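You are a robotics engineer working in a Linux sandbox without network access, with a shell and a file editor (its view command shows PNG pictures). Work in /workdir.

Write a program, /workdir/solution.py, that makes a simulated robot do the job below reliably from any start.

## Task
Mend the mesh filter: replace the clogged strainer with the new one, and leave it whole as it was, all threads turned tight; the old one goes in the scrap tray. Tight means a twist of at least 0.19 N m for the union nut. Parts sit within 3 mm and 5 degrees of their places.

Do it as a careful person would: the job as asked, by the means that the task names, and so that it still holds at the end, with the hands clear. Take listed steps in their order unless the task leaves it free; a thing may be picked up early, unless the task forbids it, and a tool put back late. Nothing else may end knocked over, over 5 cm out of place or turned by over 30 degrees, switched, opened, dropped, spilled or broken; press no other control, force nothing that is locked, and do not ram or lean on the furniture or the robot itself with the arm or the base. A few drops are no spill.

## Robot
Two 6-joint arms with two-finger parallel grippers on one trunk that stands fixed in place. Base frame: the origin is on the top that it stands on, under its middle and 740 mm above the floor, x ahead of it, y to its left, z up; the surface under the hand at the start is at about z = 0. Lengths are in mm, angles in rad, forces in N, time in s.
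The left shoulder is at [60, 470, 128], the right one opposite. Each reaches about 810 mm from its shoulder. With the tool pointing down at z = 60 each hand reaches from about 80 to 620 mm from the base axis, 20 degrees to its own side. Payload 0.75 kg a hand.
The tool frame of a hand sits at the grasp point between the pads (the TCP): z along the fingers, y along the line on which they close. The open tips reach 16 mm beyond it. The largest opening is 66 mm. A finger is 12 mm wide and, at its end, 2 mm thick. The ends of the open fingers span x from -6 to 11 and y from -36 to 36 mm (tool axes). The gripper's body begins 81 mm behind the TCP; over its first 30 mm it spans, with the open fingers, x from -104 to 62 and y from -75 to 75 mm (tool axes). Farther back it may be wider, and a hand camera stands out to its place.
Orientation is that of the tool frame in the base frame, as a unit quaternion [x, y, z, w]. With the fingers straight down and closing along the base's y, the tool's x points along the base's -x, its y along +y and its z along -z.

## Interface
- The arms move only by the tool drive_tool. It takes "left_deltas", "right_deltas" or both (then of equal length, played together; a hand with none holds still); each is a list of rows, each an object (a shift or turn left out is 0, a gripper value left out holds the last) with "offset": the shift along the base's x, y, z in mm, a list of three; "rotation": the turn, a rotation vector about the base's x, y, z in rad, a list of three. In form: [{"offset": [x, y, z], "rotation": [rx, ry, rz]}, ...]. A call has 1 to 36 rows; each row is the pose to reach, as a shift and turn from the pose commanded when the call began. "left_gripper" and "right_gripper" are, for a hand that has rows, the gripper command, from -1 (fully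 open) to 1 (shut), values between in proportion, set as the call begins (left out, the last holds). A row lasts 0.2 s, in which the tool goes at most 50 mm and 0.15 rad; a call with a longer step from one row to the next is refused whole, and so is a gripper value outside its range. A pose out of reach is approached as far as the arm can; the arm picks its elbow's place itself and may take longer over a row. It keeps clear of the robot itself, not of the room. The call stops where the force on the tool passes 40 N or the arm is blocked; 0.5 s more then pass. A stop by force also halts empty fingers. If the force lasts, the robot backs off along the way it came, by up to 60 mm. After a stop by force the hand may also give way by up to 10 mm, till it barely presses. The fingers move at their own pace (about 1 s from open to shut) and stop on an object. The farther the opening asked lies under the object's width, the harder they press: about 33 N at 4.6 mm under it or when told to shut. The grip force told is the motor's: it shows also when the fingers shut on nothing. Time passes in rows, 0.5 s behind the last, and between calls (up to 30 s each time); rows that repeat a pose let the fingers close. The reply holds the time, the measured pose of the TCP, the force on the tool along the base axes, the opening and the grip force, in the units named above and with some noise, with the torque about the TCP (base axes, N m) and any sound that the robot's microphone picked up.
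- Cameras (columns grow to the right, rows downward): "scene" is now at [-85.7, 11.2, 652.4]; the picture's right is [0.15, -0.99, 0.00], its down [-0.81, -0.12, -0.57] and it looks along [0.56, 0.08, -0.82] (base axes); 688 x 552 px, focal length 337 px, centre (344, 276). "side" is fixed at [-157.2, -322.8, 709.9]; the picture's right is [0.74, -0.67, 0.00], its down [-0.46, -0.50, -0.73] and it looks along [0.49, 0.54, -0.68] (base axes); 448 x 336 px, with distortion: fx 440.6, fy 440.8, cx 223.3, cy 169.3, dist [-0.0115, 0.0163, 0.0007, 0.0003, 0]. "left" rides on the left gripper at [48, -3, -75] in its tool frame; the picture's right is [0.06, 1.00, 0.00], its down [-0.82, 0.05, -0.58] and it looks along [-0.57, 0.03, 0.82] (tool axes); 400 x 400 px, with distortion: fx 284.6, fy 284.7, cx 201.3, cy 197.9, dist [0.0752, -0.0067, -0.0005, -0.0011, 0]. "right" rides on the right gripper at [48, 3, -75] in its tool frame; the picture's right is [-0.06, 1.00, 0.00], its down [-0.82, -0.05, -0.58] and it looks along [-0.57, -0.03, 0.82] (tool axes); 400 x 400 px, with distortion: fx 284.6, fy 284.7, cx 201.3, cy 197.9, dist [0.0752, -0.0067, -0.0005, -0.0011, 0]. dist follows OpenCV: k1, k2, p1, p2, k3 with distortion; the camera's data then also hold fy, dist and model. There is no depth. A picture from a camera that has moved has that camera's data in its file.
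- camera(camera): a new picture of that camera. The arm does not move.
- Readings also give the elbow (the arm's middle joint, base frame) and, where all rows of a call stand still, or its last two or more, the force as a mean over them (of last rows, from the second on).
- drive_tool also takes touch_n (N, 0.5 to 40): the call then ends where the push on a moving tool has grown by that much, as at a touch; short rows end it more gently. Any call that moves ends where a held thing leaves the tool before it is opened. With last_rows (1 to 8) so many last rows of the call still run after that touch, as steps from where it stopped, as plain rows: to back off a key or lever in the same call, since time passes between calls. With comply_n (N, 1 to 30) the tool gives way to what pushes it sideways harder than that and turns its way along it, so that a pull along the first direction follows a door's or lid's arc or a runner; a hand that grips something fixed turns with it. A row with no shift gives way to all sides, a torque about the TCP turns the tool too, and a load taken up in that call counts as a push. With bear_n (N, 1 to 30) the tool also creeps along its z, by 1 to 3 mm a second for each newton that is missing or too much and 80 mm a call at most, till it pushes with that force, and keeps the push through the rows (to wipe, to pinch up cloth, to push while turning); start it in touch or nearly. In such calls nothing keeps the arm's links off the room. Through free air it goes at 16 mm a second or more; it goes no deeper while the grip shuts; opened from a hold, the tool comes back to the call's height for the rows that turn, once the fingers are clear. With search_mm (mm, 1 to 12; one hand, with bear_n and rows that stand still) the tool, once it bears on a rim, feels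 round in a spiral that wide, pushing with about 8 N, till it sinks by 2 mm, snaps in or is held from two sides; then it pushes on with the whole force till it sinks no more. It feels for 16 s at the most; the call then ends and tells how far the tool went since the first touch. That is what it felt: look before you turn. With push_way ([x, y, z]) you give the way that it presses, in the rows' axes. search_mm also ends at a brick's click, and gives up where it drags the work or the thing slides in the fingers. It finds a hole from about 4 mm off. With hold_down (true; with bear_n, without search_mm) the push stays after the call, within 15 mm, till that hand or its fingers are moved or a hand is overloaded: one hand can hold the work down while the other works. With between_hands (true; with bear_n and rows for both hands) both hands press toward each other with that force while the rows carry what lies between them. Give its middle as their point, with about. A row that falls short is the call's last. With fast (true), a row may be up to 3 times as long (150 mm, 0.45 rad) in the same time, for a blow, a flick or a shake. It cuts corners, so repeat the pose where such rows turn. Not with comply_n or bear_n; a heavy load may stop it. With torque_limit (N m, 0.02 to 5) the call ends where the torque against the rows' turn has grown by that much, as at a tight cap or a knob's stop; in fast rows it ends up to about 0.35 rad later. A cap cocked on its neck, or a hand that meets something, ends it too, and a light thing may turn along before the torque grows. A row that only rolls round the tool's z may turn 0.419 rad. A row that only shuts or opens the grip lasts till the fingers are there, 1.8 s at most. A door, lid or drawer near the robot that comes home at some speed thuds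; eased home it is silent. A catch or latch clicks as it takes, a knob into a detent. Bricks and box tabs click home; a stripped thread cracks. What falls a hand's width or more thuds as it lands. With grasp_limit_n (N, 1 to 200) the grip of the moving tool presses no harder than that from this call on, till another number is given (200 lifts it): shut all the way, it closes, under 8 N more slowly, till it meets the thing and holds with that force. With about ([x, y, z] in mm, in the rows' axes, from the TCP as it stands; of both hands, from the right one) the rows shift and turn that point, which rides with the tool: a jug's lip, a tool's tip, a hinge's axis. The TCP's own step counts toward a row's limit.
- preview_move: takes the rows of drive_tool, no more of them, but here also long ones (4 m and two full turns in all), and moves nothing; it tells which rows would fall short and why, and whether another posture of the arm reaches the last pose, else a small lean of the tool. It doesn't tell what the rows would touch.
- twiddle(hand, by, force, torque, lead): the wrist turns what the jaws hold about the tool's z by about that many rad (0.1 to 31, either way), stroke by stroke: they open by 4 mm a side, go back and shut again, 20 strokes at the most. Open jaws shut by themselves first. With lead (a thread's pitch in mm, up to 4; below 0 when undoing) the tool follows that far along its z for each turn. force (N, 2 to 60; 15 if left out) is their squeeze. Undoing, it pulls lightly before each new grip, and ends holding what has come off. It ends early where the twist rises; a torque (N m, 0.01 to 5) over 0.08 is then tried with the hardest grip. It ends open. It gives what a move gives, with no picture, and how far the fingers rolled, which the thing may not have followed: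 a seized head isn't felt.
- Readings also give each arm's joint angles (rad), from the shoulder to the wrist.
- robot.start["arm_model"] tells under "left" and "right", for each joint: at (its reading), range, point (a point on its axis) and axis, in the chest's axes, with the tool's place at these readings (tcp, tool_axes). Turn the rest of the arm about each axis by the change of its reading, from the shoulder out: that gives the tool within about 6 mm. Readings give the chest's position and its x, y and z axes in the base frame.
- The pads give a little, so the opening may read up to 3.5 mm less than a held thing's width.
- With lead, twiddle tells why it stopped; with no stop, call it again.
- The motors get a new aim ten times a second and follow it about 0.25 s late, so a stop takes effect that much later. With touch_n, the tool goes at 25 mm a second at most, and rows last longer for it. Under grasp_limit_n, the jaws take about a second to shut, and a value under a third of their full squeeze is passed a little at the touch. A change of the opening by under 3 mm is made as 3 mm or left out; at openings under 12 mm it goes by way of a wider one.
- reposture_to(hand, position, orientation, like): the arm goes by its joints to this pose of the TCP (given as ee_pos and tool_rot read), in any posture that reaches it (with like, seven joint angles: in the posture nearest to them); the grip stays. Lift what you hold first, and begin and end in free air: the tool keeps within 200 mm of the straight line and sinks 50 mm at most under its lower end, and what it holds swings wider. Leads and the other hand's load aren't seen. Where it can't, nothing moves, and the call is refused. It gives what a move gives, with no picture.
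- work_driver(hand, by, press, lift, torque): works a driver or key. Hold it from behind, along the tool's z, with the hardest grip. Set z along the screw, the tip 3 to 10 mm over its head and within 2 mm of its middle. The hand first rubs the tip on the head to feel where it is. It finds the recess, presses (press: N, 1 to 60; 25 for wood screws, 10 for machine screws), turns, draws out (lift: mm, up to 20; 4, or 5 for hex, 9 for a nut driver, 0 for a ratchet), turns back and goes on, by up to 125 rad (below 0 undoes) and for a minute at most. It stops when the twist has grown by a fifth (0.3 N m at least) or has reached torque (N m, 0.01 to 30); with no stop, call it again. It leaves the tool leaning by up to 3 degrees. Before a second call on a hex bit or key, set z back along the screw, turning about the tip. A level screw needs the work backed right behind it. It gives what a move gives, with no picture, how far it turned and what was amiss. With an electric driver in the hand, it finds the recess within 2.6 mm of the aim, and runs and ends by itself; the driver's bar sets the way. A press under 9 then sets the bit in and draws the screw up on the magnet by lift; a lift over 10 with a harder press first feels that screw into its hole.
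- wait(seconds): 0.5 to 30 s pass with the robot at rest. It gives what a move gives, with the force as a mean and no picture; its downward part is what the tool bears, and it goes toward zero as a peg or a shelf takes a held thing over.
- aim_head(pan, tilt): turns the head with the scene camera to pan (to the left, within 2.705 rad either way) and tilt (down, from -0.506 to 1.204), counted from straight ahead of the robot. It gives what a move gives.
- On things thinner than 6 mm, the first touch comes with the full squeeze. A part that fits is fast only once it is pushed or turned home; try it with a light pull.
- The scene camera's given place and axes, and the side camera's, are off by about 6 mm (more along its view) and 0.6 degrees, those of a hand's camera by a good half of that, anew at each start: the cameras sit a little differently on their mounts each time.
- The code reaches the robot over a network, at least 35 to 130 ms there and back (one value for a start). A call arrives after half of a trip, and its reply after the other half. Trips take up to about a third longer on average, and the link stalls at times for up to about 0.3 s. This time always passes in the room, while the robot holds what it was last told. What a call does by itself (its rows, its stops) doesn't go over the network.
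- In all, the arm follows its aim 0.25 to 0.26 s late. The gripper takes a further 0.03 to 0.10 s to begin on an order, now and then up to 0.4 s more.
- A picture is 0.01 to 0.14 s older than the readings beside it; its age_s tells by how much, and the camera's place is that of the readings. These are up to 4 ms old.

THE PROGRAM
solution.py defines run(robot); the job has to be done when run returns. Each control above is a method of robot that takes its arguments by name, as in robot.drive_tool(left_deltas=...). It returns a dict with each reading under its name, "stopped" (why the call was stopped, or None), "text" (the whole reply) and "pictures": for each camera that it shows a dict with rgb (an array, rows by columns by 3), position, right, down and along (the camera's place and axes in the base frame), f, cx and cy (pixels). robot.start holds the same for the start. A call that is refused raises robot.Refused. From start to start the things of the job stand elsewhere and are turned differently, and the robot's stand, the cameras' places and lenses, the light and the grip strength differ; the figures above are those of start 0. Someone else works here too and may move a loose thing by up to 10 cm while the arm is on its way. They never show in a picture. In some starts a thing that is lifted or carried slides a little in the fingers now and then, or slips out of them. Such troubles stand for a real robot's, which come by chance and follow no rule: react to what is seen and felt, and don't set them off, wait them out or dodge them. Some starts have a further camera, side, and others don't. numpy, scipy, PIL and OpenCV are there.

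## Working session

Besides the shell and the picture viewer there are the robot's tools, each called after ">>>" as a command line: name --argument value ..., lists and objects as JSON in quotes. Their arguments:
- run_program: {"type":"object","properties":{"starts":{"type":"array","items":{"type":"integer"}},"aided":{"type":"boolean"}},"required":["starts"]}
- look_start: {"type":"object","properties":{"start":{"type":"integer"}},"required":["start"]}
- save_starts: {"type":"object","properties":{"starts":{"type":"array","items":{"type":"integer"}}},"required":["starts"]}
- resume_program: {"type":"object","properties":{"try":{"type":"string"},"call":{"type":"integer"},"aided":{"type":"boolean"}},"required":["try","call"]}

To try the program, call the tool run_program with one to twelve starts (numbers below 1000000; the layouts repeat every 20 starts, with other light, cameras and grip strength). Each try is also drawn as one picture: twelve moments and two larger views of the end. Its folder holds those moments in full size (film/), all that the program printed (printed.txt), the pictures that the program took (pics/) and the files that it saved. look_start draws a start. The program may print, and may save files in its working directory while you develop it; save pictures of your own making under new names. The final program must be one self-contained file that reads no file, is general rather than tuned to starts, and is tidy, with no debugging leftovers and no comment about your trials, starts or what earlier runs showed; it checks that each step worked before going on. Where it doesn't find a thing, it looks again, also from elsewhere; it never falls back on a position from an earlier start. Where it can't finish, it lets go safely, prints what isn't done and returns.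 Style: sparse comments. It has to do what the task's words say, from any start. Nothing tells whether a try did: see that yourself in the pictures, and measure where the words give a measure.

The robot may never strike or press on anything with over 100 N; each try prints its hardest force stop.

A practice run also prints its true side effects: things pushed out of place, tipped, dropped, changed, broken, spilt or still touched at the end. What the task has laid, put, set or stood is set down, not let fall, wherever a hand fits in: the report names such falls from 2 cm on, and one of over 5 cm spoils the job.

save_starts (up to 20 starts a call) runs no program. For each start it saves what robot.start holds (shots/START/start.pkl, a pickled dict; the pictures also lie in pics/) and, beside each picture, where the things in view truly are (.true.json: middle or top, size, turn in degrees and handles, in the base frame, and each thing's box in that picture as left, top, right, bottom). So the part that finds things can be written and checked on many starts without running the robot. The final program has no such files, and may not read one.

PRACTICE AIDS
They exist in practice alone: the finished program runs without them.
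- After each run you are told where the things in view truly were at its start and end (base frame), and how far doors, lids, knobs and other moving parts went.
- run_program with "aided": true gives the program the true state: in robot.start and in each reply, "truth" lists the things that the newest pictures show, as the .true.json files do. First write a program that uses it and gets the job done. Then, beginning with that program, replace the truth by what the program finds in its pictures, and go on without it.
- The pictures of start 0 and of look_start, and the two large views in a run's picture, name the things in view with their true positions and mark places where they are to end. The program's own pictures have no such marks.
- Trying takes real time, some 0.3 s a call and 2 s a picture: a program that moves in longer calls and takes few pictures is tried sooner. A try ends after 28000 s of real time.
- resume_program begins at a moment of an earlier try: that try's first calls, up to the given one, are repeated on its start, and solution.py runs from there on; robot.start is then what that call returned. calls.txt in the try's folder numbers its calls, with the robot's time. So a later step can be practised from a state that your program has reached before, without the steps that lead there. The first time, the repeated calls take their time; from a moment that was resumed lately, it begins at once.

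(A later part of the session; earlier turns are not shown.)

```bash
cd /workdir && cat core.py
```

```text
"""Replace the mesh filter's strainer: open the filter, move the plug to the new strainer, and close it tight."""
from collections import namedtuple
from contextlib import suppress

import cv2
import numpy as np
from scipy.ndimage import map_coordinates
from scipy.spatial.transform import Rotation

UP = np.array([0., 0., 1.])
EYE = np.eye(3)
TCP = np.zeros(3)
TIP = np.array([3.8, 0, 15.5])  # middle of the fingers' ends, in tool axes


class Trouble(Exception):
    pass


def rot(v):
    return Rotation.from_rotvec(v).as_matrix()


def rotvec(R):
    return Rotation.from_matrix(R).as_rotvec()


def frame(*columns):
    u, _, v = np.linalg.svd(np.array(columns, float).T)
    return u @ v


def norm(v):
    return np.linalg.norm(v, axis=-1)


def unit(v):
    return v / (norm(v)[..., None] + 1e-12)


def at(p, z):
    return np.array([p[0], p[1], z], float)


def grid(centre, reach, step):
    steps = np.arange(-reach, reach + .1, step)
    points = np.stack(np.meshgrid(steps, steps, [0]), -1).reshape(-1, 3)
    return at(centre, 0) + points[norm(points) <= reach]


def spread(*sigmas):
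    return np.diag(np.square(np.hstack(sigmas).astype(float)))


# Outlines are arrays of rows (point, tangent, outward direction) in the thing's own frame.

def segment(a, b, out, step=3.):
    a, b = np.array(a, float), np.array(b, float)
    n = max(2, int(norm(b - a) / step))
    points = a + (np.arange(n)[:, None] + .5) / n * (b - a)
    return np.stack(np.broadcast_arrays(points, unit(b - a), np.array(out, float)), 1)


def circle(centre, radius, n=36):
    a = np.arange(n) * 2 * np.pi / n
    out = np.stack([np.cos(a), np.sin(a), 0 * a], 1)
    return np.stack([np.array(centre) + radius * out, np.cross(UP, out), out], 1)


def rectangle(a, b, z, step=3.):
    c = np.array([(-a, -b, z), (a, -b, z), (a, b, z), (-a, b, z)])
    outs = [(0, -1, 0), (1, 0, 0), (0, 1, 0), (-1, 0, 0)]
    return np.vstack([segment(c[i], c[(i + 1) % 4], outs[i], step) for i in range(4)])


def crosses(eye, points, cylinders, far=1.):
    """Which sight lines meet one of the upright cylinders (foot, top, radius) before `far` times the point."""
    d = points - eye
    d[:, 2] += 1e-9
    hit = np.zeros(len(points), bool)
    for foot, top, radius in cylinders:
        s = np.clip((np.array([[foot], [top]]) - eye[2]) / d[:, 2], 0, far)
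        nearest = np.clip(-d[:, :2] @ eye[:2] / norm(d[:, :2]) ** 2, s.min(0), s.max(0))
        hit |= (s[0] != s[1]) & (norm(eye[:2] + nearest[:, None] * d[:, :2]) < radius)
    return hit


def silhouette(cylinders, above=-1.):
    def outline(eye):
        parts = []
        for foot, top, radius in cylinders:
            parts += [circle((0, 0, z), radius) for z in (foot, top)]
            if norm(eye[:2]) > radius + 1:
                half = np.arccos(radius / norm(eye[:2]))
                for a in np.arctan2(eye[1], eye[0]) + np.array([-half, half]):
                    out = np.array([np.cos(a), np.sin(a), 0])
                    parts.append(segment(radius * out + foot * UP, radius * out + top * UP, out))
        rows = np.vstack(parts)
        return rows[~crosses(eye, rows[:, 0] + .3 * rows[:, 2], cylinders, 9.) & (rows[:, 0, 2] > above)]
    return outline


def tube(foot, top, radius, bore):
    outer, ring = silhouette([(foot, top, radius)]), circle((0, 0, top), bore)
    ring[:, 2] *= -1
    return lambda eye: np.vstack([outer(eye), ring[ring[:, 2, :2] @ unit(eye[:2]) < .3]])


def plate_outline(eye):
    screws = [circle((x, y, 10.5), 3.6, 8) for x in (-33, 33) for y in (-73, 73)]
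    rows = np.vstack([rectangle(45, 85, 10)] + screws)
    hidden = crosses(eye, rows[:, 0], [(10, 74, 31), (60, 160, 25)])
    for y in range(-66, 67, 11):
        hidden |= crosses(eye - (0, y, 0), rows[:, 0] - (0, y, 0), [(11, 50, 21)])
    return rows[~hidden]


def finger_corners(width, side):
    """Outer edge, the two corners of the tip, inner edge: the finger as its camera sees it, in tool axes."""
    near = np.array([9.13, side * (width / 2 + .25), 15.5])
    far = np.array([-1.5, side * (width / 2 + .37), 15.78])
    return np.array([near + (3.7, side * 21.9, -30), near, far, far + (-5.1, 0, -30)])


def finger_outline(width):
    parts = []
    for side in (-1, 1):
        c = finger_corners(width, side)
        parts += [segment(c[0], c[1], (1, 0, 0), 2), segment(c[1], c[2], UP, 1)[1:-1],
                  segment(c[2], c[3], (-1, 0, 0), 2)]
    return lambda eye: np.vstack(parts)


def sample(image, uv):
    return map_coordinates(image, [uv[..., 1], uv[..., 0]], order=1, mode='nearest')


class Palette:
    """Turns one camera's pixels into colours relative to the table's, and makes up for underexposure."""

    def __init__(self, picture):
        top = np.percentile(picture['rgb'].max(2), 90)
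        self.dim = top < 90
        self.levels = self.curve = np.arange(256.)
        if self.dim:
            light = np.where(self.levels > 10, ((self.levels + 14) / 269) ** 2.4, self.levels / 3295)
            self.curve = np.interp(light * light[170] / light[int(top) + 1], light, self.levels)
        some = np.interp(picture['rgb'][::4, ::4], self.levels, self.curve).reshape(-1, 3) + 1
        some = some[(some[:, 0] >= min(45, some[:, 0].max())) & (some[:, 0] < 2.4 * some[:, 1])]
        warmth = some[:, 0] / some[:, 2]
        self.table = np.median(some[warmth > .75 * np.percentile(warmth, 85)], 0)

    def colours(self, picture):
        soft = cv2.GaussianBlur(picture['rgb'].astype(np.float32), (0, 0), .7)
        return (np.interp(soft, self.levels, self.curve) / self.table).astype(np.float32)


class View:
    """A picture with its camera."""

    def __init__(self, picture, palette):
        self.R = frame(picture['right'], picture['down'], picture['along'])
        self.t = np.array(picture['position'], float)
        self.focal = np.array([picture['f'], picture.get('fy', picture['f'])], float)
        self.centre = np.array([picture['cx'], picture['cy']], float)
        self.dist = np.array(picture.get('dist', np.zeros(5)), float)
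        self.rgb = palette.colours(picture)
        r, g, b = self.rgb.transpose(2, 0, 1)
        self.light = (g + b) / 2
        self.pale = b - r
        self.red = r - g
        self.blue = b - 3 * r
        self.grey = b > 1.35 * r + .05
        self.scarlet = g < .55 * r - .03
        self.wood = ~self.grey & (g > .7 * r) & (r > .2)
        self.masked = np.pad(np.zeros(np.subtract(g.shape, 8), np.uint8), 4, constant_values=1)

    def pixels(self, points):
        """Pixels of points given in the camera's axes."""
        xy = points[..., :2] / np.maximum(points[..., 2:], 1)
        x, y = np.moveaxis(np.clip(xy, -3, 3), -1, 0)
        k1, k2, p1, p2, k3 = self.dist
        r2 = np.minimum(x * x + y * y, 2)
        gain = 1 + r2 * (k1 + r2 * (k2 + r2 * k3))
        xy = np.stack([x * gain + 2 * p1 * x * y + p2 * (r2 + 2 * x * x),
                       y * gain + 2 * p2 * x * y + p1 * (r2 + 2 * y * y)], -1)
        return xy * self.focal + self.centre

    def project(self, points):
        return self.pixels((points - self.t) @ self.R)

    def on_level(self, uv, z):
        """Where the sight lines of pixels meet the height z."""
        xy = (np.asarray(uv, float).reshape(-1, 1, 2) - self.centre) / self.focal
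        xy = cv2.undistortPoints(xy, EYE, self.dist).reshape(np.shape(uv))
        d = np.concatenate([xy, np.ones_like(xy[..., :1])], -1) @ self.R.T
        return self.t + d * (z - self.t[2]) / np.minimum(d[..., 2:], -1e-3)

    def seen(self, uv):
        return sample(self.masked, uv) == 0

    def cover(self, mask, points):
        """The share of the points, along their last axis but one, that show the mask."""
        u, v = np.moveaxis(np.rint(self.project(points)).astype(int), -1, 0)
        mask = mask & (self.masked == 0)
        return mask[np.clip(v, 0, mask.shape[0] - 1), np.clip(u, 0, mask.shape[1] - 1)].mean(-1)

    def find(self, mask, shape, places):
        """At which place an upright cylinder of the mask's colour best stands free on the table, and how well."""
        foot, top, radius, margin = shape
        ring = circle((0, 0, 0), 1, 12)[:, 0]
        height = ((foot + top) / 2 + np.sign(ring[:, 0].round(2)) * (top - foot) / 2)[:, None] * UP
        ahead = unit((places - self.t) * (1, 1, 0))[:, None]
        out = ring[:, :1] * ahead + ring[:, 1:2] * np.cross(UP, ahead)
        middle = places[:, None] + height
        score = (self.cover(mask, np.hstack([middle + .8 * radius * out, middle - .4 * radius * ahead]))
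                 - 2 * self.cover(~self.wood, middle + (radius + margin) * out))
        best = places[score.argmax()]
        good = (score > score.max() - .08) & (norm(places - best) < radius)
        return places[good].mean(0), score.max()

    def relative(self, p, R=EYE):
        return self.R.T @ (p - self.t), self.R.T @ R

    def trace(self, rows, pose):
        p, R = pose
        points = rows[:, 0] @ R.T + p
        uv, along, out = (self.pixels(points + d @ R.T) for d in (0 * UP, .1 * rows[:, 1], .1 * rows[:, 2]))
        normal = unit(along - uv)[:, ::-1] * (1, -1)
        return uv, normal * np.sign(((out - uv) * normal).sum(1))[:, None]

    def rough_match(self, image, uv, normal, reach, turns, scales, step):
        """The shift, turn and scale in the picture that lay an outline best on falling edges."""
        soft = cv2.GaussianBlur(image, (0, 0), 1.3)
        gx, gy = (np.pad(cv2.Sobel(soft, -1, *k) / 8 * (self.masked == 0), 1) for k in ((1, 0), (0, 1)))
        shifts = np.arange(-reach, reach + 1, 2)
        middle = uv.mean(0)
        best, found = -np.inf, uv
        for turn in turns:
            for scale in scales:
                moved = middle + scale * (uv - middle) @ rot(turn * UP)[:2, :2]
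                u, v = np.rint(moved + 1).astype(int).T[:, :, None, None]
                u, v = np.clip(u + shifts, 0, gx.shape[1] - 1), np.clip(v + shifts[:, None], 0, gx.shape[0] - 1)
                fall = -(gx[v, u] * normal[:, :1, None] + gy[v, u] * normal[:, 1:, None])
                score = np.clip(fall, -.15 * step, .6 * step).sum(0)
                i, j = np.unravel_index(score.argmax(), score.shape)
                if score[i, j] > best:
                    best, found = score[i, j], moved + (shifts[j], shifts[i])
        return found

    def edges(self, image, uv, normal, reach, step):
        """The offset along each normal of the steepest fall, and whether there is one."""
        s = np.arange(-reach - 1, reach + 1.01, .25)
        profile = sample(image, uv[:, None] + s[:, None] * normal[:, None])
        fall, s = profile[:, :-8] - profile[:, 8:], s[4:-4]
        k = fall.argmax(1)
        weight = np.clip(fall - .6 * fall.max(1, keepdims=True), 0, None) * (abs(s - s[k, None]) < 1.6)
        offset = weight @ s / (weight.sum(1) + 1e-9)
        return offset, (fall.max(1) > step / 2) & (k > 0) & (k < len(s) - 1)

    def fit(self, image, outline, place, start, cov, step, reach=0, turns=(0,), scales=(1,)):
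        """Refine the parameters of `place` (a pose in camera axes) till the outline lies on edges of the image.

        Returns them, their covariance, the number of points on an edge and their share of those in view."""
        x = start = np.array(start, float)
        prior = np.linalg.inv(cov)
        deltas = np.diag(np.sqrt(np.diag(cov)) * 1e-3)

        def visible():
            p, R = place(x)
            rows = outline(-p @ R)
            return (rows, *self.trace(rows, (p, R)))

        def solve(x, rows, goal, normal, scale):
            def misfit(x):
                p, R = place(x)
                return ((self.pixels(rows[:, 0] @ R.T + p) - goal) * normal).sum(1)
            r = misfit(x)
            J = np.stack([(misfit(x + d) - r) / d.sum() for d in deltas], 1)
            for _ in range(4):
                weight = 4 / (1 + (r / scale) ** 2)
                info = J.T @ (J * weight[:, None]) + prior
                change = -np.linalg.solve(info, J.T @ (weight * r) + prior @ (x - start))
                x, r = x + change, r + J @ change
            return x, info, r

        rows, uv, normal = visible()
        if reach and len(rows) > 8:
            goal = self.rough_match(image, uv, normal, reach, turns, scales, step)
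            for _ in range(2):
                x = solve(x, rows, goal, normal, 50)[0]
        for reach in (5, 4, 3, 2, 2):
            rows, uv, normal = visible()
            offset, good = self.edges(image, uv, normal, reach, step)
            seen = self.seen(uv)
            good &= seen
            if good.sum() < 8:
                return start, cov, 0, 0.
            goal = uv + offset[:, None] * normal
            x, info, r = solve(x, rows[good], goal[good], normal[good], reach / 4)
        hits = int((abs(r) < .9).sum())
        return x, np.linalg.inv(info), hits, hits / seen.sum()


class Arm:
    """One arm. Its moves bring `point`, given in tool axes, to a place, with the fingers leaned outward by `tilt`
    and turned by `roll`."""

    PLAY = np.array([.002, .012, .0055, .0035, .005, .0035])
    STIFFNESS = np.array([43, 265, 227, 10, 37, 10]) * 1e3
    # errors of the joint readings, the camera's mount (turn, shift) and the arm's foot (shift, lean)
    DOUBT = spread([.03, .01, .015, .05, .03, .07], [.006] * 3, [5] * 3, [12, 12, 2], [.003] * 2)

    def __init__(self, rig, name):
        self.rig, self.name = rig, name
        model = rig.state['arm_model'][name]
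        chest, axes = np.array(rig.state['chest position']), frame(*rig.state['chest axes'])
        self.used = np.flatnonzero(norm(np.array(model['axis'], float)) > .5)
        self.zero = np.array(model['at'])[self.used]
        self.limits = np.array(model['range'])[self.used].T
        self.pivots = np.array(model['point'])[self.used] @ axes.T + chest
        self.axes = unit(np.array(model['axis'])[self.used] @ axes.T)
        self.end = axes @ model['tcp'] + chest, axes @ frame(*model['tool_axes'])
        self.shoulder = self.pivots[1]
        self.roll_sign = np.sign(self.axes[5] @ self.end[1][:, 2])
        view = View(rig.state['pictures'][name], rig.palettes[name])
        p, R = self.chain(self.joints())
        self.mount = (view.t - p) @ R, R.T @ view.R
        self.error, self.cov = np.zeros(17), self.DOUBT
        self.command = self.plan = self.joints()
        self.sag = np.zeros(6)
        self.adrift = True  # the pose that the robot takes as commanded may differ from `command`
        self.point, self.tilt, self.roll = TIP, 0., 0.
        self.held = None

    def reading(self, key):
        return np.array(self.rig.state[f'{self.name}_{key}'], float)

    def chain(self, q, jacobian=False):
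        p, R, pivots, axes = np.zeros(3), EYE, [], []
        for pivot, axis, turn in zip(self.pivots, self.axes, rot(self.axes * (q - self.zero)[:, None])):
            pivots.append(R @ pivot + p)
            axes.append(R @ axis)
            p, R = p + R @ (pivot - turn @ pivot), R @ turn
        p, R = R @ self.end[0] + p, R @ self.end[1]
        return (p, R, np.hstack([np.cross(axes, p - pivots), axes]).T) if jacobian else (p, R)

    def inverse(self, p, R, q):
        weight = np.array([1, 1, 1, 200, 200, 200.])
        for _ in range(40):
            p1, R1, J = self.chain(q, True)
            miss = np.hstack([p - p1, rotvec(R @ R1.T)]) * weight
            if norm(miss) < .02:
                break
            J = J * weight[:, None]
            change = np.linalg.solve(J.T @ J + 9 * np.eye(6), J.T @ miss)
            q = q + change / max(1, abs(change).max() / .3)
        return q, norm(miss)

    def joints(self):
        q = self.reading('joint angles')[self.used]
        p, _, J = self.chain(q, True)
        return q + J[:3].T @ np.linalg.solve(J[:3] @ J[:3].T + 5e3 * EYE, self.reading('ee_pos') - p)

    def true_pose(self, q, error):
        p, R = self.chain(q + error[:6])
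        lean = rot([*error[15:17], 0])
        return lean @ (p - self.shoulder) + self.shoulder + error[12:15], lean @ R

    def pose(self, q=None):
        p, R = self.true_pose(self.joints() if q is None else q, self.error)
        return p + R @ self.point, R

    def place(self):
        return self.pose()[0]

    def heading(self, p):
        return np.arctan2(*(p - self.shoulder - self.error[12:15])[1::-1])

    def attitude(self, p, tilt, roll):
        return rot(self.heading(p) * UP) @ rot([0, -tilt, 0]) @ np.diag([-1., 1, -1]) @ rot(roll * UP)

    def angles(self, q):
        p, R = self.pose(q)
        z = rot(-self.heading(p) * UP) @ R[:, 2]
        tilt, roll = np.arctan2(z[0], -z[2]), self.roll_sign * q[5]
        return tilt, roll + rotvec(self.attitude(p, tilt, roll).T @ R)[2]

    def solve(self, p, tilt, roll, seed=None, bend=.4):
        """Joint readings for a pose, or None where the elbow would be bent by less than `bend`."""
        R = self.attitude(p, tilt, roll)
        if seed is None:
            seed = np.array([self.heading(p) * self.axes[0, 2], .2, 1.3, 0, 1.6 - 1.5 * tilt, self.roll_sign * roll])
        lean = rot([*self.error[15:17], 0])
        tcp = (p - R @ self.point - self.shoulder - self.error[12:15]) @ lean + self.shoulder
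        q, miss = self.inverse(tcp, lean.T @ R, seed + self.error[:6])
        q = q - self.error[:6]
        inside = (q > self.limits[0] + .03).all() and (q < self.limits[1] - .03).all()
        return q if miss < 1 and inside and q[2] > bend else None

    def lean(self, places, least=0.):
        """Choose the smallest tilt with which all the places are in easy reach."""
        for tilt in np.arange(least, 1.1, .05):
            if all(self.solve(p, tilt, self.roll, bend=.7) is not None for p in places):
                self.tilt = tilt
                return
        raise Trouble(f'the {self.name} arm cannot reach {np.round(places)}')

    def drive(self, commands=(), **options):
        """Play joint commands as rows; with none the hand holds still."""
        p0, R0 = self.chain(self.command)
        commands = list(commands) or [self.command]
        rows = []
        for q in commands:
            p, R = self.chain(q)
            rows.append({'offset': (p - p0).tolist(), 'rotation': rotvec(R @ R0.T).tolist()})
        state = self.rig.call('drive_tool', **{f'{self.name}_deltas': rows}, **options)
        self.command = commands[-1]
        if state['stopped'] or 'out of reach' in state['text']:
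            self.command = self.plan = self.joints()
            self.adrift = True
        if self.held and self.width() < 6.5:
            part, self.held, self.point = self.held, None, TIP
            self.plan = self.joints()
            raise Trouble(f'the {part.name} slipped out of the fingers')
        return state['stopped']

    def anchor(self):
        """In free air, tell the robot the commanded pose outright."""
        if not self.adrift:
            return
        position, R = self.chain(self.command)
        like = np.zeros(len(self.reading('joint angles')))
        like[self.used] = self.command
        with suppress(self.rig.robot.Refused):
            self.rig.call('reposture_to', hand=self.name, position=position.tolist(),
                          orientation=Rotation.from_matrix(R).as_quat().tolist(), like=like.tolist())
            self.adrift = False

    def spin(self, roll, step=.4, rest=0, **options):
        """Roll the hand and leave the other joints as they are told."""
        turn = np.eye(6)[5] * self.roll_sign * (roll - self.roll)
        shares = np.linspace(0, 1, int(abs(turn[5]) / step) + 2)[1:].tolist() + [1] * rest
        self.plan, self.roll = self.plan + turn, roll
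        stopped = self.drive([self.command + share * turn for share in shares], **options)
        if stopped:
            self.roll = self.angles(self.plan)[1]
        return stopped

    def move(self, p, step=3., load=0., **options):
        """A straight move from the pose last aimed at, pushing down with `load`; joints are led by their friction."""
        begin = np.hstack([self.pose(self.plan)[0], self.angles(self.plan)])
        way = np.hstack([p, self.tilt, self.roll]) - begin
        n = int(max(norm(way[:3]) / step, (abs(way[3:]).sum() + norm(way[:2]) / 300) / .12)) + 1
        commands, q = [], self.plan
        for share in np.arange(1, n + 1) / n:
            pose, last = begin + share * way, q
            q = self.solve(pose[:3], *pose[3:], last)
            if q is None:
                raise Trouble(f'the {self.name} arm cannot reach {np.round(p)}')
            lead = np.clip((q - last) / (.1 * abs(q - last).max() + 1e-4), -1, 1) * self.PLAY
            _, R, J = self.chain(q, True)
            commands.append(q + self.sag + lead - load * (J[2] + np.cross(R @ self.point, UP) @ J[3:]) / self.STIFFNESS)
        jump = commands[0] - self.command
        commands = [self.command + jump / 2] * bool(abs(jump).max() > .012) + commands
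        self.plan = q
        for i in range(0, len(commands), 36):
            stopped = self.drive(commands[i:i + 36], **options)
            if stopped:
                return stopped

    def go(self, p, step=25.):
        """Move through free air, and learn the joints' sag from what is left."""
        stopped = self.move(p, step)
        if stopped:
            raise Trouble(f'the {self.name} arm was stopped: {stopped}')
        self.sag = np.clip(self.sag + .5 * (self.plan - self.joints()), -.05, .05)

    def travel(self, p, height, step=25.):
        """Go up to the height, across and down."""
        here = self.pose(self.plan)[0]
        if norm((p - here)[:2]) > 10:
            if here[2] < height - 5:
                self.go(at(here, height), step)
            if p[2] < height - 5:
                self.go(at(p, height), step)
        self.go(p, step)

    def settle(self):
        """Shake the friction out with a dying swing, in free air."""
        self.anchor()
        for _ in range(3):
            centre = self.plan + self.sag
            self.drive([centre + self.PLAY * size * (-1) ** i for i, size in enumerate(np.linspace(2.3, 0, 10))])
            miss = self.plan - self.joints()
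            self.sag = np.clip(self.sag + .8 * miss, -.05, .05)
            if abs(miss).max() < .004:
                break

    def rehearse(self, p, hover, within=.6, bias=0.):
        """Come straight down to `hover` mm over p till that ends where it should. Returns what to add to the aim."""
        side = rot(self.heading(p) * UP)[:, 1]
        for gain in (.8, .6, .5, .4):
            self.move(p + bias + (hover + 10) * UP + 1.5 * side, 10)
            self.move(p + bias + hover * UP)
            miss = p + hover * UP - self.place()
            log('      rehearse', miss)  #D
            if norm(miss * (1, 1, .4)) < within:
                break
            bias = bias + gain * np.clip(miss, -5, 5)
        return bias

    def press(self, p, force):
        """Push straight down over p from the height at hand; returns the height reached."""
        z = self.place()[2]
        above = self.solve(at(p, z + 1), self.tilt, self.roll, self.plan)
        self.plan = self.plan if above is None else above
        self.move(at(p, z - 1), 1.5, force)
        show(self, f'press {force}')  #D
        return self.place()[2]

    def swing(self, p, tilt):
        """Pass the wrist's straight position, with the whole arm in one plane."""
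        self.anchor()
        q = self.solve(p, tilt, self.roll)
        if q is None:
            raise Trouble(f'the {self.name} arm cannot reach {np.round(p)}')
        commands = np.linspace(self.command, q + self.sag, 20)
        commands[:, 3] = 0
        self.plan, self.tilt = q, tilt
        if self.drive(commands):
            raise Trouble(f'the {self.name} arm was stopped')

    def open(self, width=66.):
        self.held = None
        self.drive(**{f'{self.name}_gripper': 1 - width / 33})

    def shut(self, force=60):
        self.drive(**{f'{self.name}_gripper': 1.}, grasp_limit_n=force)
        return self.width()

    def width(self):
        return float(self.reading('width'))

    def upright(self):
        """The tool's axes in which a thing stands upright at the present tilt, as columns."""
        return self.attitude(self.shoulder + (500, 0, 0), self.tilt, self.roll).T

    def camera_pose(self, q, error):
        p, R = self.true_pose(q, error)
        return p + R @ (self.mount[0] + error[9:12]), R @ rot(error[6:9]) @ self.mount[1]

    def in_camera(self, error):
        """The tool's pose in the camera's axes."""
        R = (rot(error[6:9]) @ self.mount[1]).T
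        return -R @ (self.mount[0] + error[9:12]), R

    def shoot(self):
        return self.rig.picture(self.name), self.joints()

    def look(self, plate=None, fingers=False, shot=None):
        """A picture from the hand. The fingers and the filter's plate in it correct the arm's model."""
        picture, q = shot or self.shoot()
        view = View(picture, self.rig.palettes[self.name])
        R = view.R @ self.mount[1].T
        q = self.inverse(view.t - R @ self.mount[0], R, q)[0]
        if fingers:
            dark = -np.minimum(view.rgb.mean(2), 1.2)
            x, cov, _, share = view.fit(dark, finger_outline(self.width()), self.in_camera, self.error, self.cov,
                                        .3, 30, scales=np.arange(.88, 1.17, .02))
            log('   fingers', _, share)  #D
            if share > .6:
                self.error, self.cov = x, cov
        p, R = self.in_camera(self.error)
        for side in (-1, 1):
            c = view.pixels(finger_corners(self.width(), side) @ R.T + p)
            c[[0, 3]] += 12 * (c[[0, 3]] - c[[1, 2]])
            cv2.fillPoly(view.masked, [np.rint(c).astype(np.int32)], 1)
        view.masked = cv2.dilate(view.masked, np.ones((7, 7), np.uint8))
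        view.t, view.R = self.camera_pose(q, self.error)
        view.calibrated = plate is not None and self.calibrate(view, q, plate)
        return view

    def follow(self):
        """Measure how the held part hangs in the fingers, and set `point` and `tilt` to match."""
        view, part = self.look(), self.held
        t, T = self.in_camera(self.error)

        def in_tool(x):
            turn = rot([*x[3:], 0])
            return TIP + x[:3] + turn @ (self.point - TIP), turn @ self.upright()

        def place(x):
            p, R = in_tool(x)
            return t + T @ p, T @ R

        x, _, hits, share = view.fit(getattr(view, part.colour), part.outline, place, np.zeros(5), spread(part.play),
                                     part.step, 14, scales=(.92, .96, 1, 1.04))
        followed(self, view, x, in_tool(x)[0], hits, share)  #D
        if hits > 18 and share > .45:
            self.point, self.tilt = in_tool(x)[0], self.tilt + x[4]
        return view

    def calibrate(self, view, q, plate):
        def camera(x):
            t, R = self.camera_pose(q, x[:17])
            return t + x[17:20], rot(x[20:]) @ R

        def place(x):
            t, R = camera(x)
            return (plate[0] - t) @ R, R.T @ plate[1]

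        cov = spread(np.zeros(17), [.3] * 3, [.001] * 3)
        cov[:17, :17] = self.cov
        sweep = (60, np.arange(-.18, .19, .03), (.95, 1, 1.05)) if self.cov[0, 0] > .9 * self.DOUBT[0, 0] else (16,)
        x, cov, hits, share = view.fit(view.light, plate_outline, place, np.pad(self.error, (0, 6)), cov, .16, *sweep)
        log('   plate', hits, share, self.true_pose(q, x[:17])[0] - self.true_pose(q, self.error)[0])  #D
        if hits < 45 or share < .6:
            return False
        self.error, self.cov = x[:17], cov[:17, :17] + spread([.0004] * 6, np.zeros(6), [.15] * 3, [0, 0])
        view.t, view.R = camera(x)
        return True


class Rig:
    def __init__(self, robot):
        self.robot, self.state = robot, robot.start
        self.palettes = {name: Palette(picture) for name, picture in self.state['pictures'].items()}
        self.left, self.right = Arm(self, 'left'), Arm(self, 'right')

    def call(self, name, **arguments):
        self.state = getattr(self.robot, name)(**arguments)
        return self.state

    def picture(self, camera):
        """A new picture; from a dim camera, the mean of several."""
        count = 4 if self.palettes[camera].dim else 1
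        pictures = [self.robot.camera(camera=camera)['pictures'][camera] for _ in range(count)]
        return {**pictures[-1], 'rgb': np.mean([picture['rgb'] for picture in pictures], 0)}

    def view(self, camera):
        return View(self.picture(camera), self.palettes[camera])
```

```bash
cd /workdir && cat job.py
```

```text
# Heights over the table when the filter is whole, and sizes of its parts.
SEAT, RIM, FLANGE, SHOULDER = 50., 58., 115., 142.
LENGTH, SPIGOT = 62., 8.
ON_NIPPLE = 77.  # height of the TCP when the palm rests on the bowl's nipple
OVER_FILTER, OVER_PARTS = 185., 145.
TIGHT = .33  # N m over the wrist's friction
STROKE = 2.

# How a part shows: colour, contrast of its outline, the outline over its foot, and its play in the fingers.
Part = namedtuple('Part', 'name colour step outline play', defaults=[None] * 4)
BOWL = Part('bowl', 'blue', .5, tube(16, 82, 23, 20), (2, 1, 4, .02, .06))
PARKED_BOWL = Part('bowl', 'blue', .8, silhouette([(18, 84, 23)], above=52))
PLUG = Part('plug', 'red', .15, silhouette([(8, 11, 13.6), (11, 25, 5.6)]), (.7, .5, 4, .001, .001))
PLUGGED = PLUG._replace(name='plugged strainer', outline=silhouette([(62, 65, 13.6), (65, 79, 5.6)]))
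NEW = Part('new strainer', 'pale', .3, silhouette([(0, 7, 13), (7, 55, 12.4), (55, 62, 13)]))
CLOGGED = Part('clogged strainer')


def sleeve_shows(view, foot):
    """How much of the sleeve's front is blue where it should be over a bowl's foot."""
    front = 23 * unit(at(view.t - foot, 0)) @ rot(np.outer((-.7, 0, .7), UP))
    return view.cover(view.blue > 0, (foot + front[:, None] + np.arange(30, 80, 5)[:, None] * UP).reshape(-1, 3))


class Job:
    def __init__(self, robot):
        self.rig = Rig(robot)
        self.arms = [self.rig.left, self.rig.right]
        self.head = self.rig.state['head pan, tilt']
        self.taken = {}  # where loose things were last seen, and the room they take

    def steps(self):
        return [('find the parts', self.survey),
                ('undo the union nut', self.unscrew),
                ('set the bowl aside', self.park_bowl),
                ('take out the clogged strainer and pull its plug', self.pull_strainer),
                ('lay the clogged strainer in the tray', self.scrap_strainer),
                ('plug the new strainer', self.fit_plug),
                ('seat the new strainer', self.seat_strainer),
                ('put the bowl back', self.return_bowl),
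                ('tighten the union nut', self.screw)]

    # Looking

    def overviews(self):
        """Pictures of the whole table, each from elsewhere."""
        yield self.rig.view('scene')
        for arm in self.arms:
            self.stand_by(arm)
        for pan, tilt in ((0, 0), (.4, 0), (-.4, 0), (0, -.3)):
            self.rig.call('aim_head', pan=self.head[0] + pan, tilt=self.head[1] + tilt)
            view = self.rig.view('scene')
            self.rig.call('aim_head', pan=self.head[0], tilt=self.head[1])
            yield view
        if 'side' in self.rig.palettes:
            yield self.rig.view('side')

    def search(self, name, finder):
        for view in self.overviews():
            found = finder(view)
            if found is not None:
                log('search', name, found)  #D
                return found
        raise Trouble(f'the {name} is not to be seen')

    def off_plate(self, places):
        """How far places lie from the filter's plate."""
        return norm(np.maximum(abs((places - self.filter) @ self.plate[1])[..., :2] - (45, 85), 0))

    def table(self, step, clear=10):
        places = grid(self.filter, 480, step)
        keep = (self.off_plate(places) > clear) & (norm(places) > 75) & (places[:, 0] > -20)
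        for arm in self.arms:
            keep &= norm((places - arm.shoulder)[:, :2]) > 130
        return places[keep]

    def find_plate(self, view):
        def place(x):
            return view.relative(at(x, 0), rot(x[2] * UP))

        _, _, stats, centres = cv2.connectedComponentsWithStats((view.blue > .1).astype(np.uint8))
        best, found = 30, None
        for k in 1 + np.argsort(-stats[1:, 4])[:8]:
            p = view.on_level(centres[k], 85)[:2]
            for yaw in np.arange(12) * np.pi / 12 if stats[k, 4] > 40 and norm(p) < 700 else ():
                x, _, hits, share = view.fit(view.light, plate_outline, place, [*p, yaw], spread(15, 15, .3),
                                             .16, 6, (-.1, 0, .1))
                likely = share > .55 and norm(x[:2] - p) < 20 and sleeve_shows(view, at(x, SEAT)) > .75
                if likely and hits * share > best:
                    best, found = hits * share, (at(x, 0), rot(x[2] * UP))
        return found

    def find_tray(self, view):
        p, score = view.find(view.grey, (4, 20, 48, 58), self.table(8, 45))
        for _ in range(4):
            places = grid(p, 100, 4)
            share = view.cover(view.grey, places[:, None] + 30 * UP) * (self.off_plate(places) > 10)
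            p = share @ places / (share.sum() + 1e-9)
        log('   tray', p, score)  #D
        return p if score > .72 else None

    def find_strainer(self, view, places=None):
        mask = view.grey & (view.blue < 0) | view.scarlet
        p, score = view.find(mask, (0, LENGTH, 13, 7), self.table(4) if places is None else places)
        log('   strainer', p, score)  #D
        return p if score > .68 else None

    def find_bowl(self, view, places=None):
        """The bowl's foot: on the filter, or on the table."""
        log('   bowl on filter', sleeve_shows(view, at(self.filter, SEAT)))  #D
        if places is None and sleeve_shows(view, at(self.filter, SEAT)) > .75:
            return at(self.filter, SEAT)
        p, score = view.find(view.grey, (20, 84, 23, 14), self.table(5, 25) if places is None else places)
        log('   bowl', p, score, sleeve_shows(view, p))  #D
        return p if score > .6 and sleeve_shows(view, p) > .4 else None

    def free_spot(self, arm, near, room):
        """The nearest bare spot of table with that much room, in easy reach of the arm."""
        def finder(view):
            places = self.table(10, room)
            places = places[(norm(places) > 130) & (places[:, 0] > 90) & (places[:, 0] < self.filter[0] + 20)]
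            for p, distance in self.taken.values():
                places = places[norm(places - p) > distance + room]
            reach = norm((places - arm.shoulder)[:, :2])
            places = places[(reach > 230) & (reach < 540)]
            places = places[view.cover(view.wood, places[:, None] + grid(TCP, room, 8)) > .9]
            return places[norm(places - near).argmin()] if len(places) else None
        return self.search('free spot', finder)

    def measure(self, view, part, p, sigmas=(4, 4, .01)):
        """Where a part that stands upright near p is by its outline, or None."""
        image = getattr(view, part.colour)
        x, _, hits, share = view.fit(image, part.outline, view.relative, p, spread(*sigmas), part.step, 8)
        log('   outline', part.name, x, 'moved', x - p, hits, share)  #D
        return x if hits > 20 and share > .45 else None

    def approach(self, arm, part, finder, p, middle, hover):
        """Come to hover over a loose part last seen at p. Returns its place as the hand's camera measures it."""
        def look():
            view = arm.look()
            if arm.held:
                view.masked |= cv2.dilate(view.scarlet.astype(np.uint8), np.ones((5, 5), np.uint8))
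            return view

        for _ in range(5):
            p = self.search(part.name, finder) if p is None else p
            arm.travel(at(p, OVER_PARTS), OVER_PARTS)
            arm.go(at(p, middle) + arm.attitude(p, arm.tilt, 0) @ (arm.point - (8, 0, 170 - middle)))
            view = look()
            aimed, p = p, finder(view, grid(p, 60, 2))
            p = p if p is None else self.measure(view, part, p)
            if p is not None and norm(p - aimed) < 20:
                arm.go(at(p, hover))
                arm.settle()
                p = self.measure(look(), part, p, (2, 2, .01))
                if p is not None:
                    return p
        raise Trouble(f'the {part.name} could not be made out')

    # Moving

    def stand_by(self, arm):
        here = arm.place()
        arm.travel(np.array([330, np.copysign(400, arm.shoulder[1]), 240]), max(OVER_FILTER, min(here[2], 240)), 35)

    def calibrate(self, arm):
        """Learn the arm's errors from views of the filter's plate."""
        shots, target = [], at(self.filter, 20)
        arm.error, arm.cov = np.zeros(17), arm.DOUBT
        try:
            for lean, roll in [(0, 0), (.35, 0), (0, 2.4), (0, -1.5), (0, 0), (.2, .8), (.3, -.7), (0, 0)]:
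                arm.point, arm.roll = np.array([-20, 0, 215.]), roll
                arm.lean([target], .35)
                arm.tilt += lean
                arm.go(target, 35)
                shot = arm.shoot()
                if arm.look(self.plate, len(shots) < 3, shot).calibrated:
                    shots.append(shot)
                if len(shots) >= 5 and not roll:
                    break
        finally:
            arm.point, arm.roll = TIP, 0.
        # The first views were matched with a rough model, so all are matched again, backwards.
        for _ in range(2):
            arm.cov = arm.DOUBT / 2
            good = sum(arm.look(self.plate, i < 3, shot).calibrated for i, shot in enumerate(shots[::-1]))
        if good < 4:
            raise Trouble(f'the {arm.name} hand does not see the filter well')

    def over_filter(self, arm, height):
        arm.travel(at(self.filter, height), OVER_FILTER)
        arm.settle()
        arm.look(self.plate)

    def pick(self, arm, part, foot, shoulder):
        """Lift a part by its knob, with the fingertips on the shoulder that lies so high over its foot."""
        arm.open(26)
        p = foot + (shoulder + 5 * np.sin(arm.tilt)) * UP
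        bias = arm.rehearse(p, 5, 1)
        arm.open(19)
        arm.move(p + bias, load=2)
        show(arm, f'touch {p}')  #D
        if not 11 < arm.shut() < 14.5:
            self.let_go(arm)
            raise Trouble(f'the {part.name} could not be gripped')
        show(arm, 'pinch')  #D
        p, R = arm.pose()
        arm.held, arm.point, arm.tilt = part, TIP + (foot - p) @ R * (1, 0, 1), arm.angles(arm.joints())[0]
        arm.move(foot + 15 * UP)
        if foot[2] > RIM / 2:
            arm.go(at(foot, OVER_PARTS if part is BOWL else RIM + 25), 6)

    def let_go(self, arm):
        arm.open(max(28, arm.width() + 18))
        arm.point = TIP
        arm.go(arm.place() + 30 * UP, 8)

    def set_down(self, arm, spot):
        arm.travel(spot + 20 * UP, OVER_PARTS, 15)
        if arm.held.outline:
            arm.follow()
        arm.move(spot + 3 * UP)
        for _ in range(3):
            if arm.press(spot, 3) < spot[2] + 1.5:
                break
        if arm.place()[2] > spot[2] + 12:
            arm.move(spot + 45 * UP, 8)
            raise Trouble(f'something lies under the {arm.held.name}')
        arm.move(arm.place() + UP)
        show(arm, 'eased')  #D
        self.let_go(arm)

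    def feel_in(self, arm, mouth, spacing, rings):
        """Lower the held part into a mouth; where it lands on the rim, try again a little aside."""
        bias = 0
        for ring in range(1, rings + 1):
            for aside in [TCP, *circle(TCP, ring * spacing, 6 * ring)[:, 0]]:
                arm.move(mouth + aside + bias + 15 * UP, 5)
                arm.follow()
                bias = arm.rehearse(mouth + aside, 3, bias=bias)
                aim = mouth + aside + bias
                arm.move(aim - 3 * UP, 2, 2)
                show(arm, f'feel {aside}')  #D
                if arm.place()[2] < mouth[2] - 1.2 and arm.press(aim, 6) < mouth[2] - 2.5:
                    return aim
        raise Trouble(f'the {arm.held.name} does not go in')

    def push_home(self, arm, aim, home, forces):
        """Press the held part down to the height `home`, and let go of it there."""
        axis, drift = arm.place(), 0
        for force in forces:
            z = arm.press(aim - drift, force)
            drift += np.clip(arm.place() - axis, -2, 2)
            if z < home - 4:
                raise Trouble(f'there is nothing under the {arm.held.name}')
        if z > home + 1.5:
            z = arm.press(aim - drift, forces[-1] + 6)
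        arm.press(aim, 0)
        if z > home + 2.5:
            raise Trouble(f'the {arm.held.name} does not go home')
        self.let_go(arm)

    def clear_hands(self):
        for arm in self.arms:
            with suppress(Trouble, self.rig.robot.Refused):
                if arm.held:
                    self.set_down(arm, self.free_spot(arm, at(arm.place(), 0), 40))
            with suppress(Trouble, self.rig.robot.Refused):
                self.stand_by(arm)

    # The union nut

    def over_nut(self, roll):
        arm = self.turner
        arm.point, arm.roll = TCP, 0.
        arm.open()
        arm.lean([at(self.filter, OVER_FILTER + 15)])
        arm.travel(at(self.filter, OVER_FILTER + 15), OVER_FILTER + 15)
        arm.tilt = 0.
        arm.go(at(self.filter, 160))
        arm.spin(roll)
        arm.settle()
        arm.look(self.plate)
        self.axis = self.filter
        self.straddle_nut()

    def straddle_nut(self):
        self.turner.move(at(self.axis, ON_NIPPLE + 16), 10)
        self.turner.anchor()
        self.turner.move(at(self.axis, ON_NIPPLE + 5))

    def take_nut(self, roll, force):
        arm = self.turner
        if arm.width() < 64:
            arm.open()
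        if abs(arm.roll - roll) > .01:
            arm.spin(roll)
        if arm.adrift:
            self.straddle_nut()
        for load in (6, 8, 10):
            if arm.place()[2] > ON_NIPPLE + 1.3:
                arm.press(self.axis, load)
        held = 54 < arm.shut(force) < 60
        show(arm, 'nut')  #D
        # Shutting draws the hand toward the axis, also where it has met the sleeve for the nut.
        p, R = arm.pose()
        self.axis = self.axis + R[:, 1] * (at(p - self.axis, 0) @ R[:, 1])
        if not held:
            arm.open()
            self.straddle_nut()
        return held

    def turn_nut(self, roll, step, **options):
        """Returns the angle through which the hand rolled and kept its grip, and why it stopped early."""
        arm = self.turner
        before = arm.angles(arm.joints())[1]
        stopped = arm.spin(roll, step, **options)
        show(arm, 'turned')  #D
        return abs(arm.angles(arm.joints())[1] - before) * (arm.width() > 54), stopped

    def leave_nut(self):
        arm = self.turner
        arm.open()
        arm.move(at(self.axis, 160), 10)
        arm.spin(0.)
        arm.point = TIP
        arm.lean([at(self.filter, OVER_FILTER)], .2)
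        arm.go(at(self.filter, OVER_FILTER))

    def nut_lifts(self):
        arm = self.turner
        z = arm.place()[2]
        arm.plan = arm.joints()
        arm.move(at(self.axis, z + 7))
        free = arm.place()[2] > z + 4 and arm.width() > 54
        show(arm, f'lift {free}')  #D
        arm.move(at(self.axis, z))
        return free

    def twist(self, by=.05):
        """Roll on by a little and read the torque at rest."""
        arm = self.turner
        arm.spin(arm.roll + by, rest=2)
        log('   twist', arm.reading('wrist_torque')[2], arm.angles(arm.joints())[1], arm.width())  #D
        return arm.reading('wrist_torque')[2]

    def tighten(self, friction):
        """Twist on in small steps while the nut resists; true once it holds the torque wanted."""
        twists = [self.twist() - friction]
        for _ in range(14):
            twists.append(self.twist(.05 if twists[-1] < .8 * TIGHT else .025) - friction)
            if not .12 < np.mean(twists[-2:]) < TIGHT:
                break
        return np.mean(twists[-2:]) >= TIGHT

    # The steps. Each can be begun again after a trouble.

    def survey(self):
        for arm in self.arms:
            self.stand_by(arm)
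            arm.anchor()
        self.plate = self.search('filter', self.find_plate)
        self.filter = self.plate[0]
        tray, strainer = self.search('tray', self.find_tray), self.search(NEW.name, self.find_strainer)
        self.taken = {'tray': (tray, 90), 'strainer': (strainer, 45)}
        self.arms.sort(key=lambda arm: norm(arm.shoulder - strainer) - norm(arm.shoulder - tray))
        self.fitter, self.helper = self.arms
        farther = norm(self.fitter.shoulder - self.filter) - norm(self.helper.shoulder - self.filter)
        self.turner = self.helper if farther > 40 else self.fitter
        for arm in self.arms:
            if arm is not self.turner:
                self.calibrate(arm)
                self.stand_by(arm)
        self.calibrate(self.turner)

    def unscrew(self):
        arm, turned, free = self.turner, 0, False
        self.over_nut(STROKE)
        for stroke in range(12):
            if self.take_nut(STROKE, 25 if stroke < 6 else 33):
                turned += self.turn_nut(-STROKE, .3 if turned > 1 else .15)[0]
                free = turned > 20 and arm.width() > 54 and self.nut_lifts()
            if free:
                break
        self.leave_nut()
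        if not free:
            raise Trouble('the union nut does not come free')

    def fetch_bowl(self, goal):
        arm = self.turner
        p = self.search(BOWL.name, self.find_bowl)
        arm.lean([at(q, OVER_PARTS + 110) for q in (p, goal)], .1)
        if p[2] > 0:
            self.over_filter(arm, 180)
        else:
            p = self.approach(arm, PARKED_BOWL, self.find_bowl, p, 70, 135)
        self.pick(arm, BOWL, p, SHOULDER - SEAT)

    def park_bowl(self):
        arm = self.turner
        self.taken['strainer'] = self.search(NEW.name, self.find_strainer), 45
        spot = self.free_spot(arm, self.filter + 130 * unit(at(arm.shoulder - self.filter, 0)), 55)
        if not arm.held:
            self.fetch_bowl(spot)
        self.set_down(arm, spot)
        p = self.measure(arm.look(), PARKED_BOWL, spot)
        self.taken['bowl'] = self.search(BOWL.name, self.find_bowl) if p is None else p, 40
        if arm is not self.fitter:
            self.stand_by(arm)

    def pull_plug(self):
        """Hold the strainer with the helping hand and draw the plug out of it, a little harder each time."""
        arm, helper = self.fitter, self.helper
        start, hold = arm.place(), helper.pose(helper.plan)[0]
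        if 16 < helper.shut() < 28:
            helper.held, gap = CLOGGED, arm.place()[2] - helper.place()[2]
            for force in (0, 5, 10, 15, 20, 25):
                if force:
                    helper.move(hold, load=force)
                arm.move(start + 16 * UP, load=-force)
                show(arm, f'pull {force}'), show(helper)  #D
                if arm.place()[2] - helper.place()[2] > gap + 11:
                    arm.go(start + 35 * UP, 10)
                    arm.held, arm.point = PLUG, arm.point + (LENGTH - SPIGOT) * arm.upright()[:, 2]
                    return
            helper.move(hold)
            arm.move(start)
        helper.open()
        raise Trouble('the plug does not come out of the clogged strainer')

    def pull_strainer(self):
        arm, helper = self.fitter, self.helper
        spot = self.free_spot(arm, np.array([200, np.copysign(50, arm.shoulder[1]), 0]), 35)
        if not arm.held:
            arm.lean([at(spot, 300)] + [at(p, OVER_PARTS + 80) for p in (self.filter, self.taken['strainer'][0])], .2)
            self.over_filter(arm, 165)
            self.pick(arm, PLUGGED, at(self.filter, SEAT), FLANGE - SEAT)
        arm.travel(at(spot, 170), OVER_PARTS, 15)
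        arm.follow()
        middle = arm.pose()[0] + LENGTH / 2 * UP
        back = -rot(helper.heading(middle) * UP)[:, 0]
        helper.point, helper.tilt = TIP - (0, 0, 16), 0.
        helper.open()
        helper.go(at(middle + 210 * back, 230), 35)
        helper.swing(at(middle + 120 * back, 230), np.pi / 2)
        try:
            helper.go(middle + 55 * back)
            helper.settle()
            helper.go(middle, 10)
            self.pull_plug()
        finally:
            helper.go(middle + 120 * back)
            helper.swing(at(middle + 210 * back, 230), 0.)
            helper.point = TIP
        self.stand_by(arm)

    def scrap_strainer(self):
        arm = self.helper
        if not arm.held:
            raise Trouble('the clogged strainer is lost')
        self.stand_by(arm)
        tray = self.search('tray', self.find_tray)
        arm.travel(at(tray, 60), OVER_PARTS)
        view, floor = arm.look(), circle(at(tray, 4), 35)[:, 0]
        log('floor', view.cover(view.grey, floor), view.cover(~view.grey, floor))  #D
        if view.cover(view.grey, floor) < 1.2 * view.cover(~view.grey, floor):
            raise Trouble('the tray is not under the hand')
        self.set_down(arm, at(tray, 4))
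        view = arm.look()
        keepview(view, 'scrapped', tray)  #D
        self.stand_by(arm)
        self.taken['tray'] = tray, 90
        if view.cover(~view.grey, grid(tray, 35, 4) + 17 * UP) < .08:
            raise Trouble('the clogged strainer does not lie in the tray')

    def fit_plug(self):
        arm = self.fitter
        if not arm.held:
            raise Trouble('the plug is lost')
        p = self.approach(arm, NEW, self.find_strainer, None, LENGTH / 2, LENGTH + 25)
        aim = self.feel_in(arm, at(p, LENGTH), 1.5, 2)
        self.push_home(arm, aim, LENGTH - SPIGOT, (10, 15, 19, 22))
        self.taken['strainer'] = p, 45

    def seat_strainer(self):
        arm = self.fitter
        if not arm.held:
            p = self.measure(arm.look(), PLUGGED, self.taken['strainer'][0], (4, 4, .5))
            if p is None:
                p = self.approach(arm, PLUGGED, self.find_strainer, None, LENGTH / 2, 100)
            self.pick(arm, PLUGGED, p, FLANGE - SEAT)
        arm.travel(at(self.filter, RIM + 25), OVER_PARTS, 15)
        arm.settle()
        aim = self.feel_in(arm, at(self.filter, RIM), 1.8, 2)
        self.push_home(arm, aim, SEAT, (10, 16))
        self.taken['strainer'] = at(self.filter, SEAT), 45
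        p = self.measure(arm.look(), PLUGGED, at(self.filter, SEAT), (3, 3, 3))
        tr(self.rig, 'plug', 'new')  #D
        if p is None or norm(p - at(self.filter, SEAT)) > 5:
            raise Trouble('the new strainer does not sit in its place')
        if arm is not self.turner:
            self.stand_by(arm)

    def return_bowl(self):
        arm = self.turner
        if arm.held:
            self.set_down(arm, self.taken['bowl'][0])
            self.stand_by(arm)
            self.calibrate(arm)
        self.fetch_bowl(self.filter)
        arm.travel(at(self.filter, OVER_PARTS), OVER_PARTS, 15)
        aim = self.feel_in(arm, at(self.filter, FLANGE), 2, 1)
        arm.move(at(aim, RIM + 15), 4)
        aim = self.feel_in(arm, at(self.filter, RIM), 1.5, 2)
        self.push_home(arm, aim, SEAT, (8,))
        tr(self.rig, 'bowl', 'nut', 'sleeve', cam=arm.name)  #D

    def screw(self):
        arm, turned, tight = self.turner, 0, False
        self.over_nut(-STROKE - .2)
        arm.press(self.axis, 6)
        friction = np.clip(np.mean([self.twist() for _ in range(4)]), .04, .12)
        for _ in range(12):
            if self.take_nut(-STROKE, 15 if turned < 22 else 27):
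                angle, stopped = self.turn_nut(STROKE, .3 if turned < 13 else .12, torque_limit=.32)
                turned += angle
                tight = (stopped or turned > 19) and self.take_nut(0., 27) and self.tighten(friction)
            if tight:
                break
        self.leave_nut()
        log('turned', turned)  #D
        # The sleeve rides on the nut, and so shows how far down its thread the nut is.
        p = self.measure(arm.look(self.plate), PARKED_BOWL, at(self.filter, SEAT), (1, 1, 3))
        tr(self.rig, 'bowl', 'nut', 'sleeve')  #D
        if not tight or turned < 15 and (p is None or p[2] > SEAT):
            self.unscrew()
            raise Trouble('the union nut does not run home on its thread')


def run(robot):
    robot = Spy(robot)  #D
    job = Job(robot)
    steps, tries = job.steps(), 0
    job, steps = maybe_resume(job, steps, robot)  #D
    while steps and tries < 4:
        name, step = steps[0]
        keep(job, name)  #D
        try:
            step()
            steps, tries = steps[1:], 0
        except (Trouble, robot.Refused) as trouble:
            print(f'Trouble ({name}): {trouble}.')
            trace(job)  #D
            tries += 1
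    job.clear_hands()
    if steps:
        print('Not done:', '; '.join(name for name, _ in steps))
    finish(job)  #D
```

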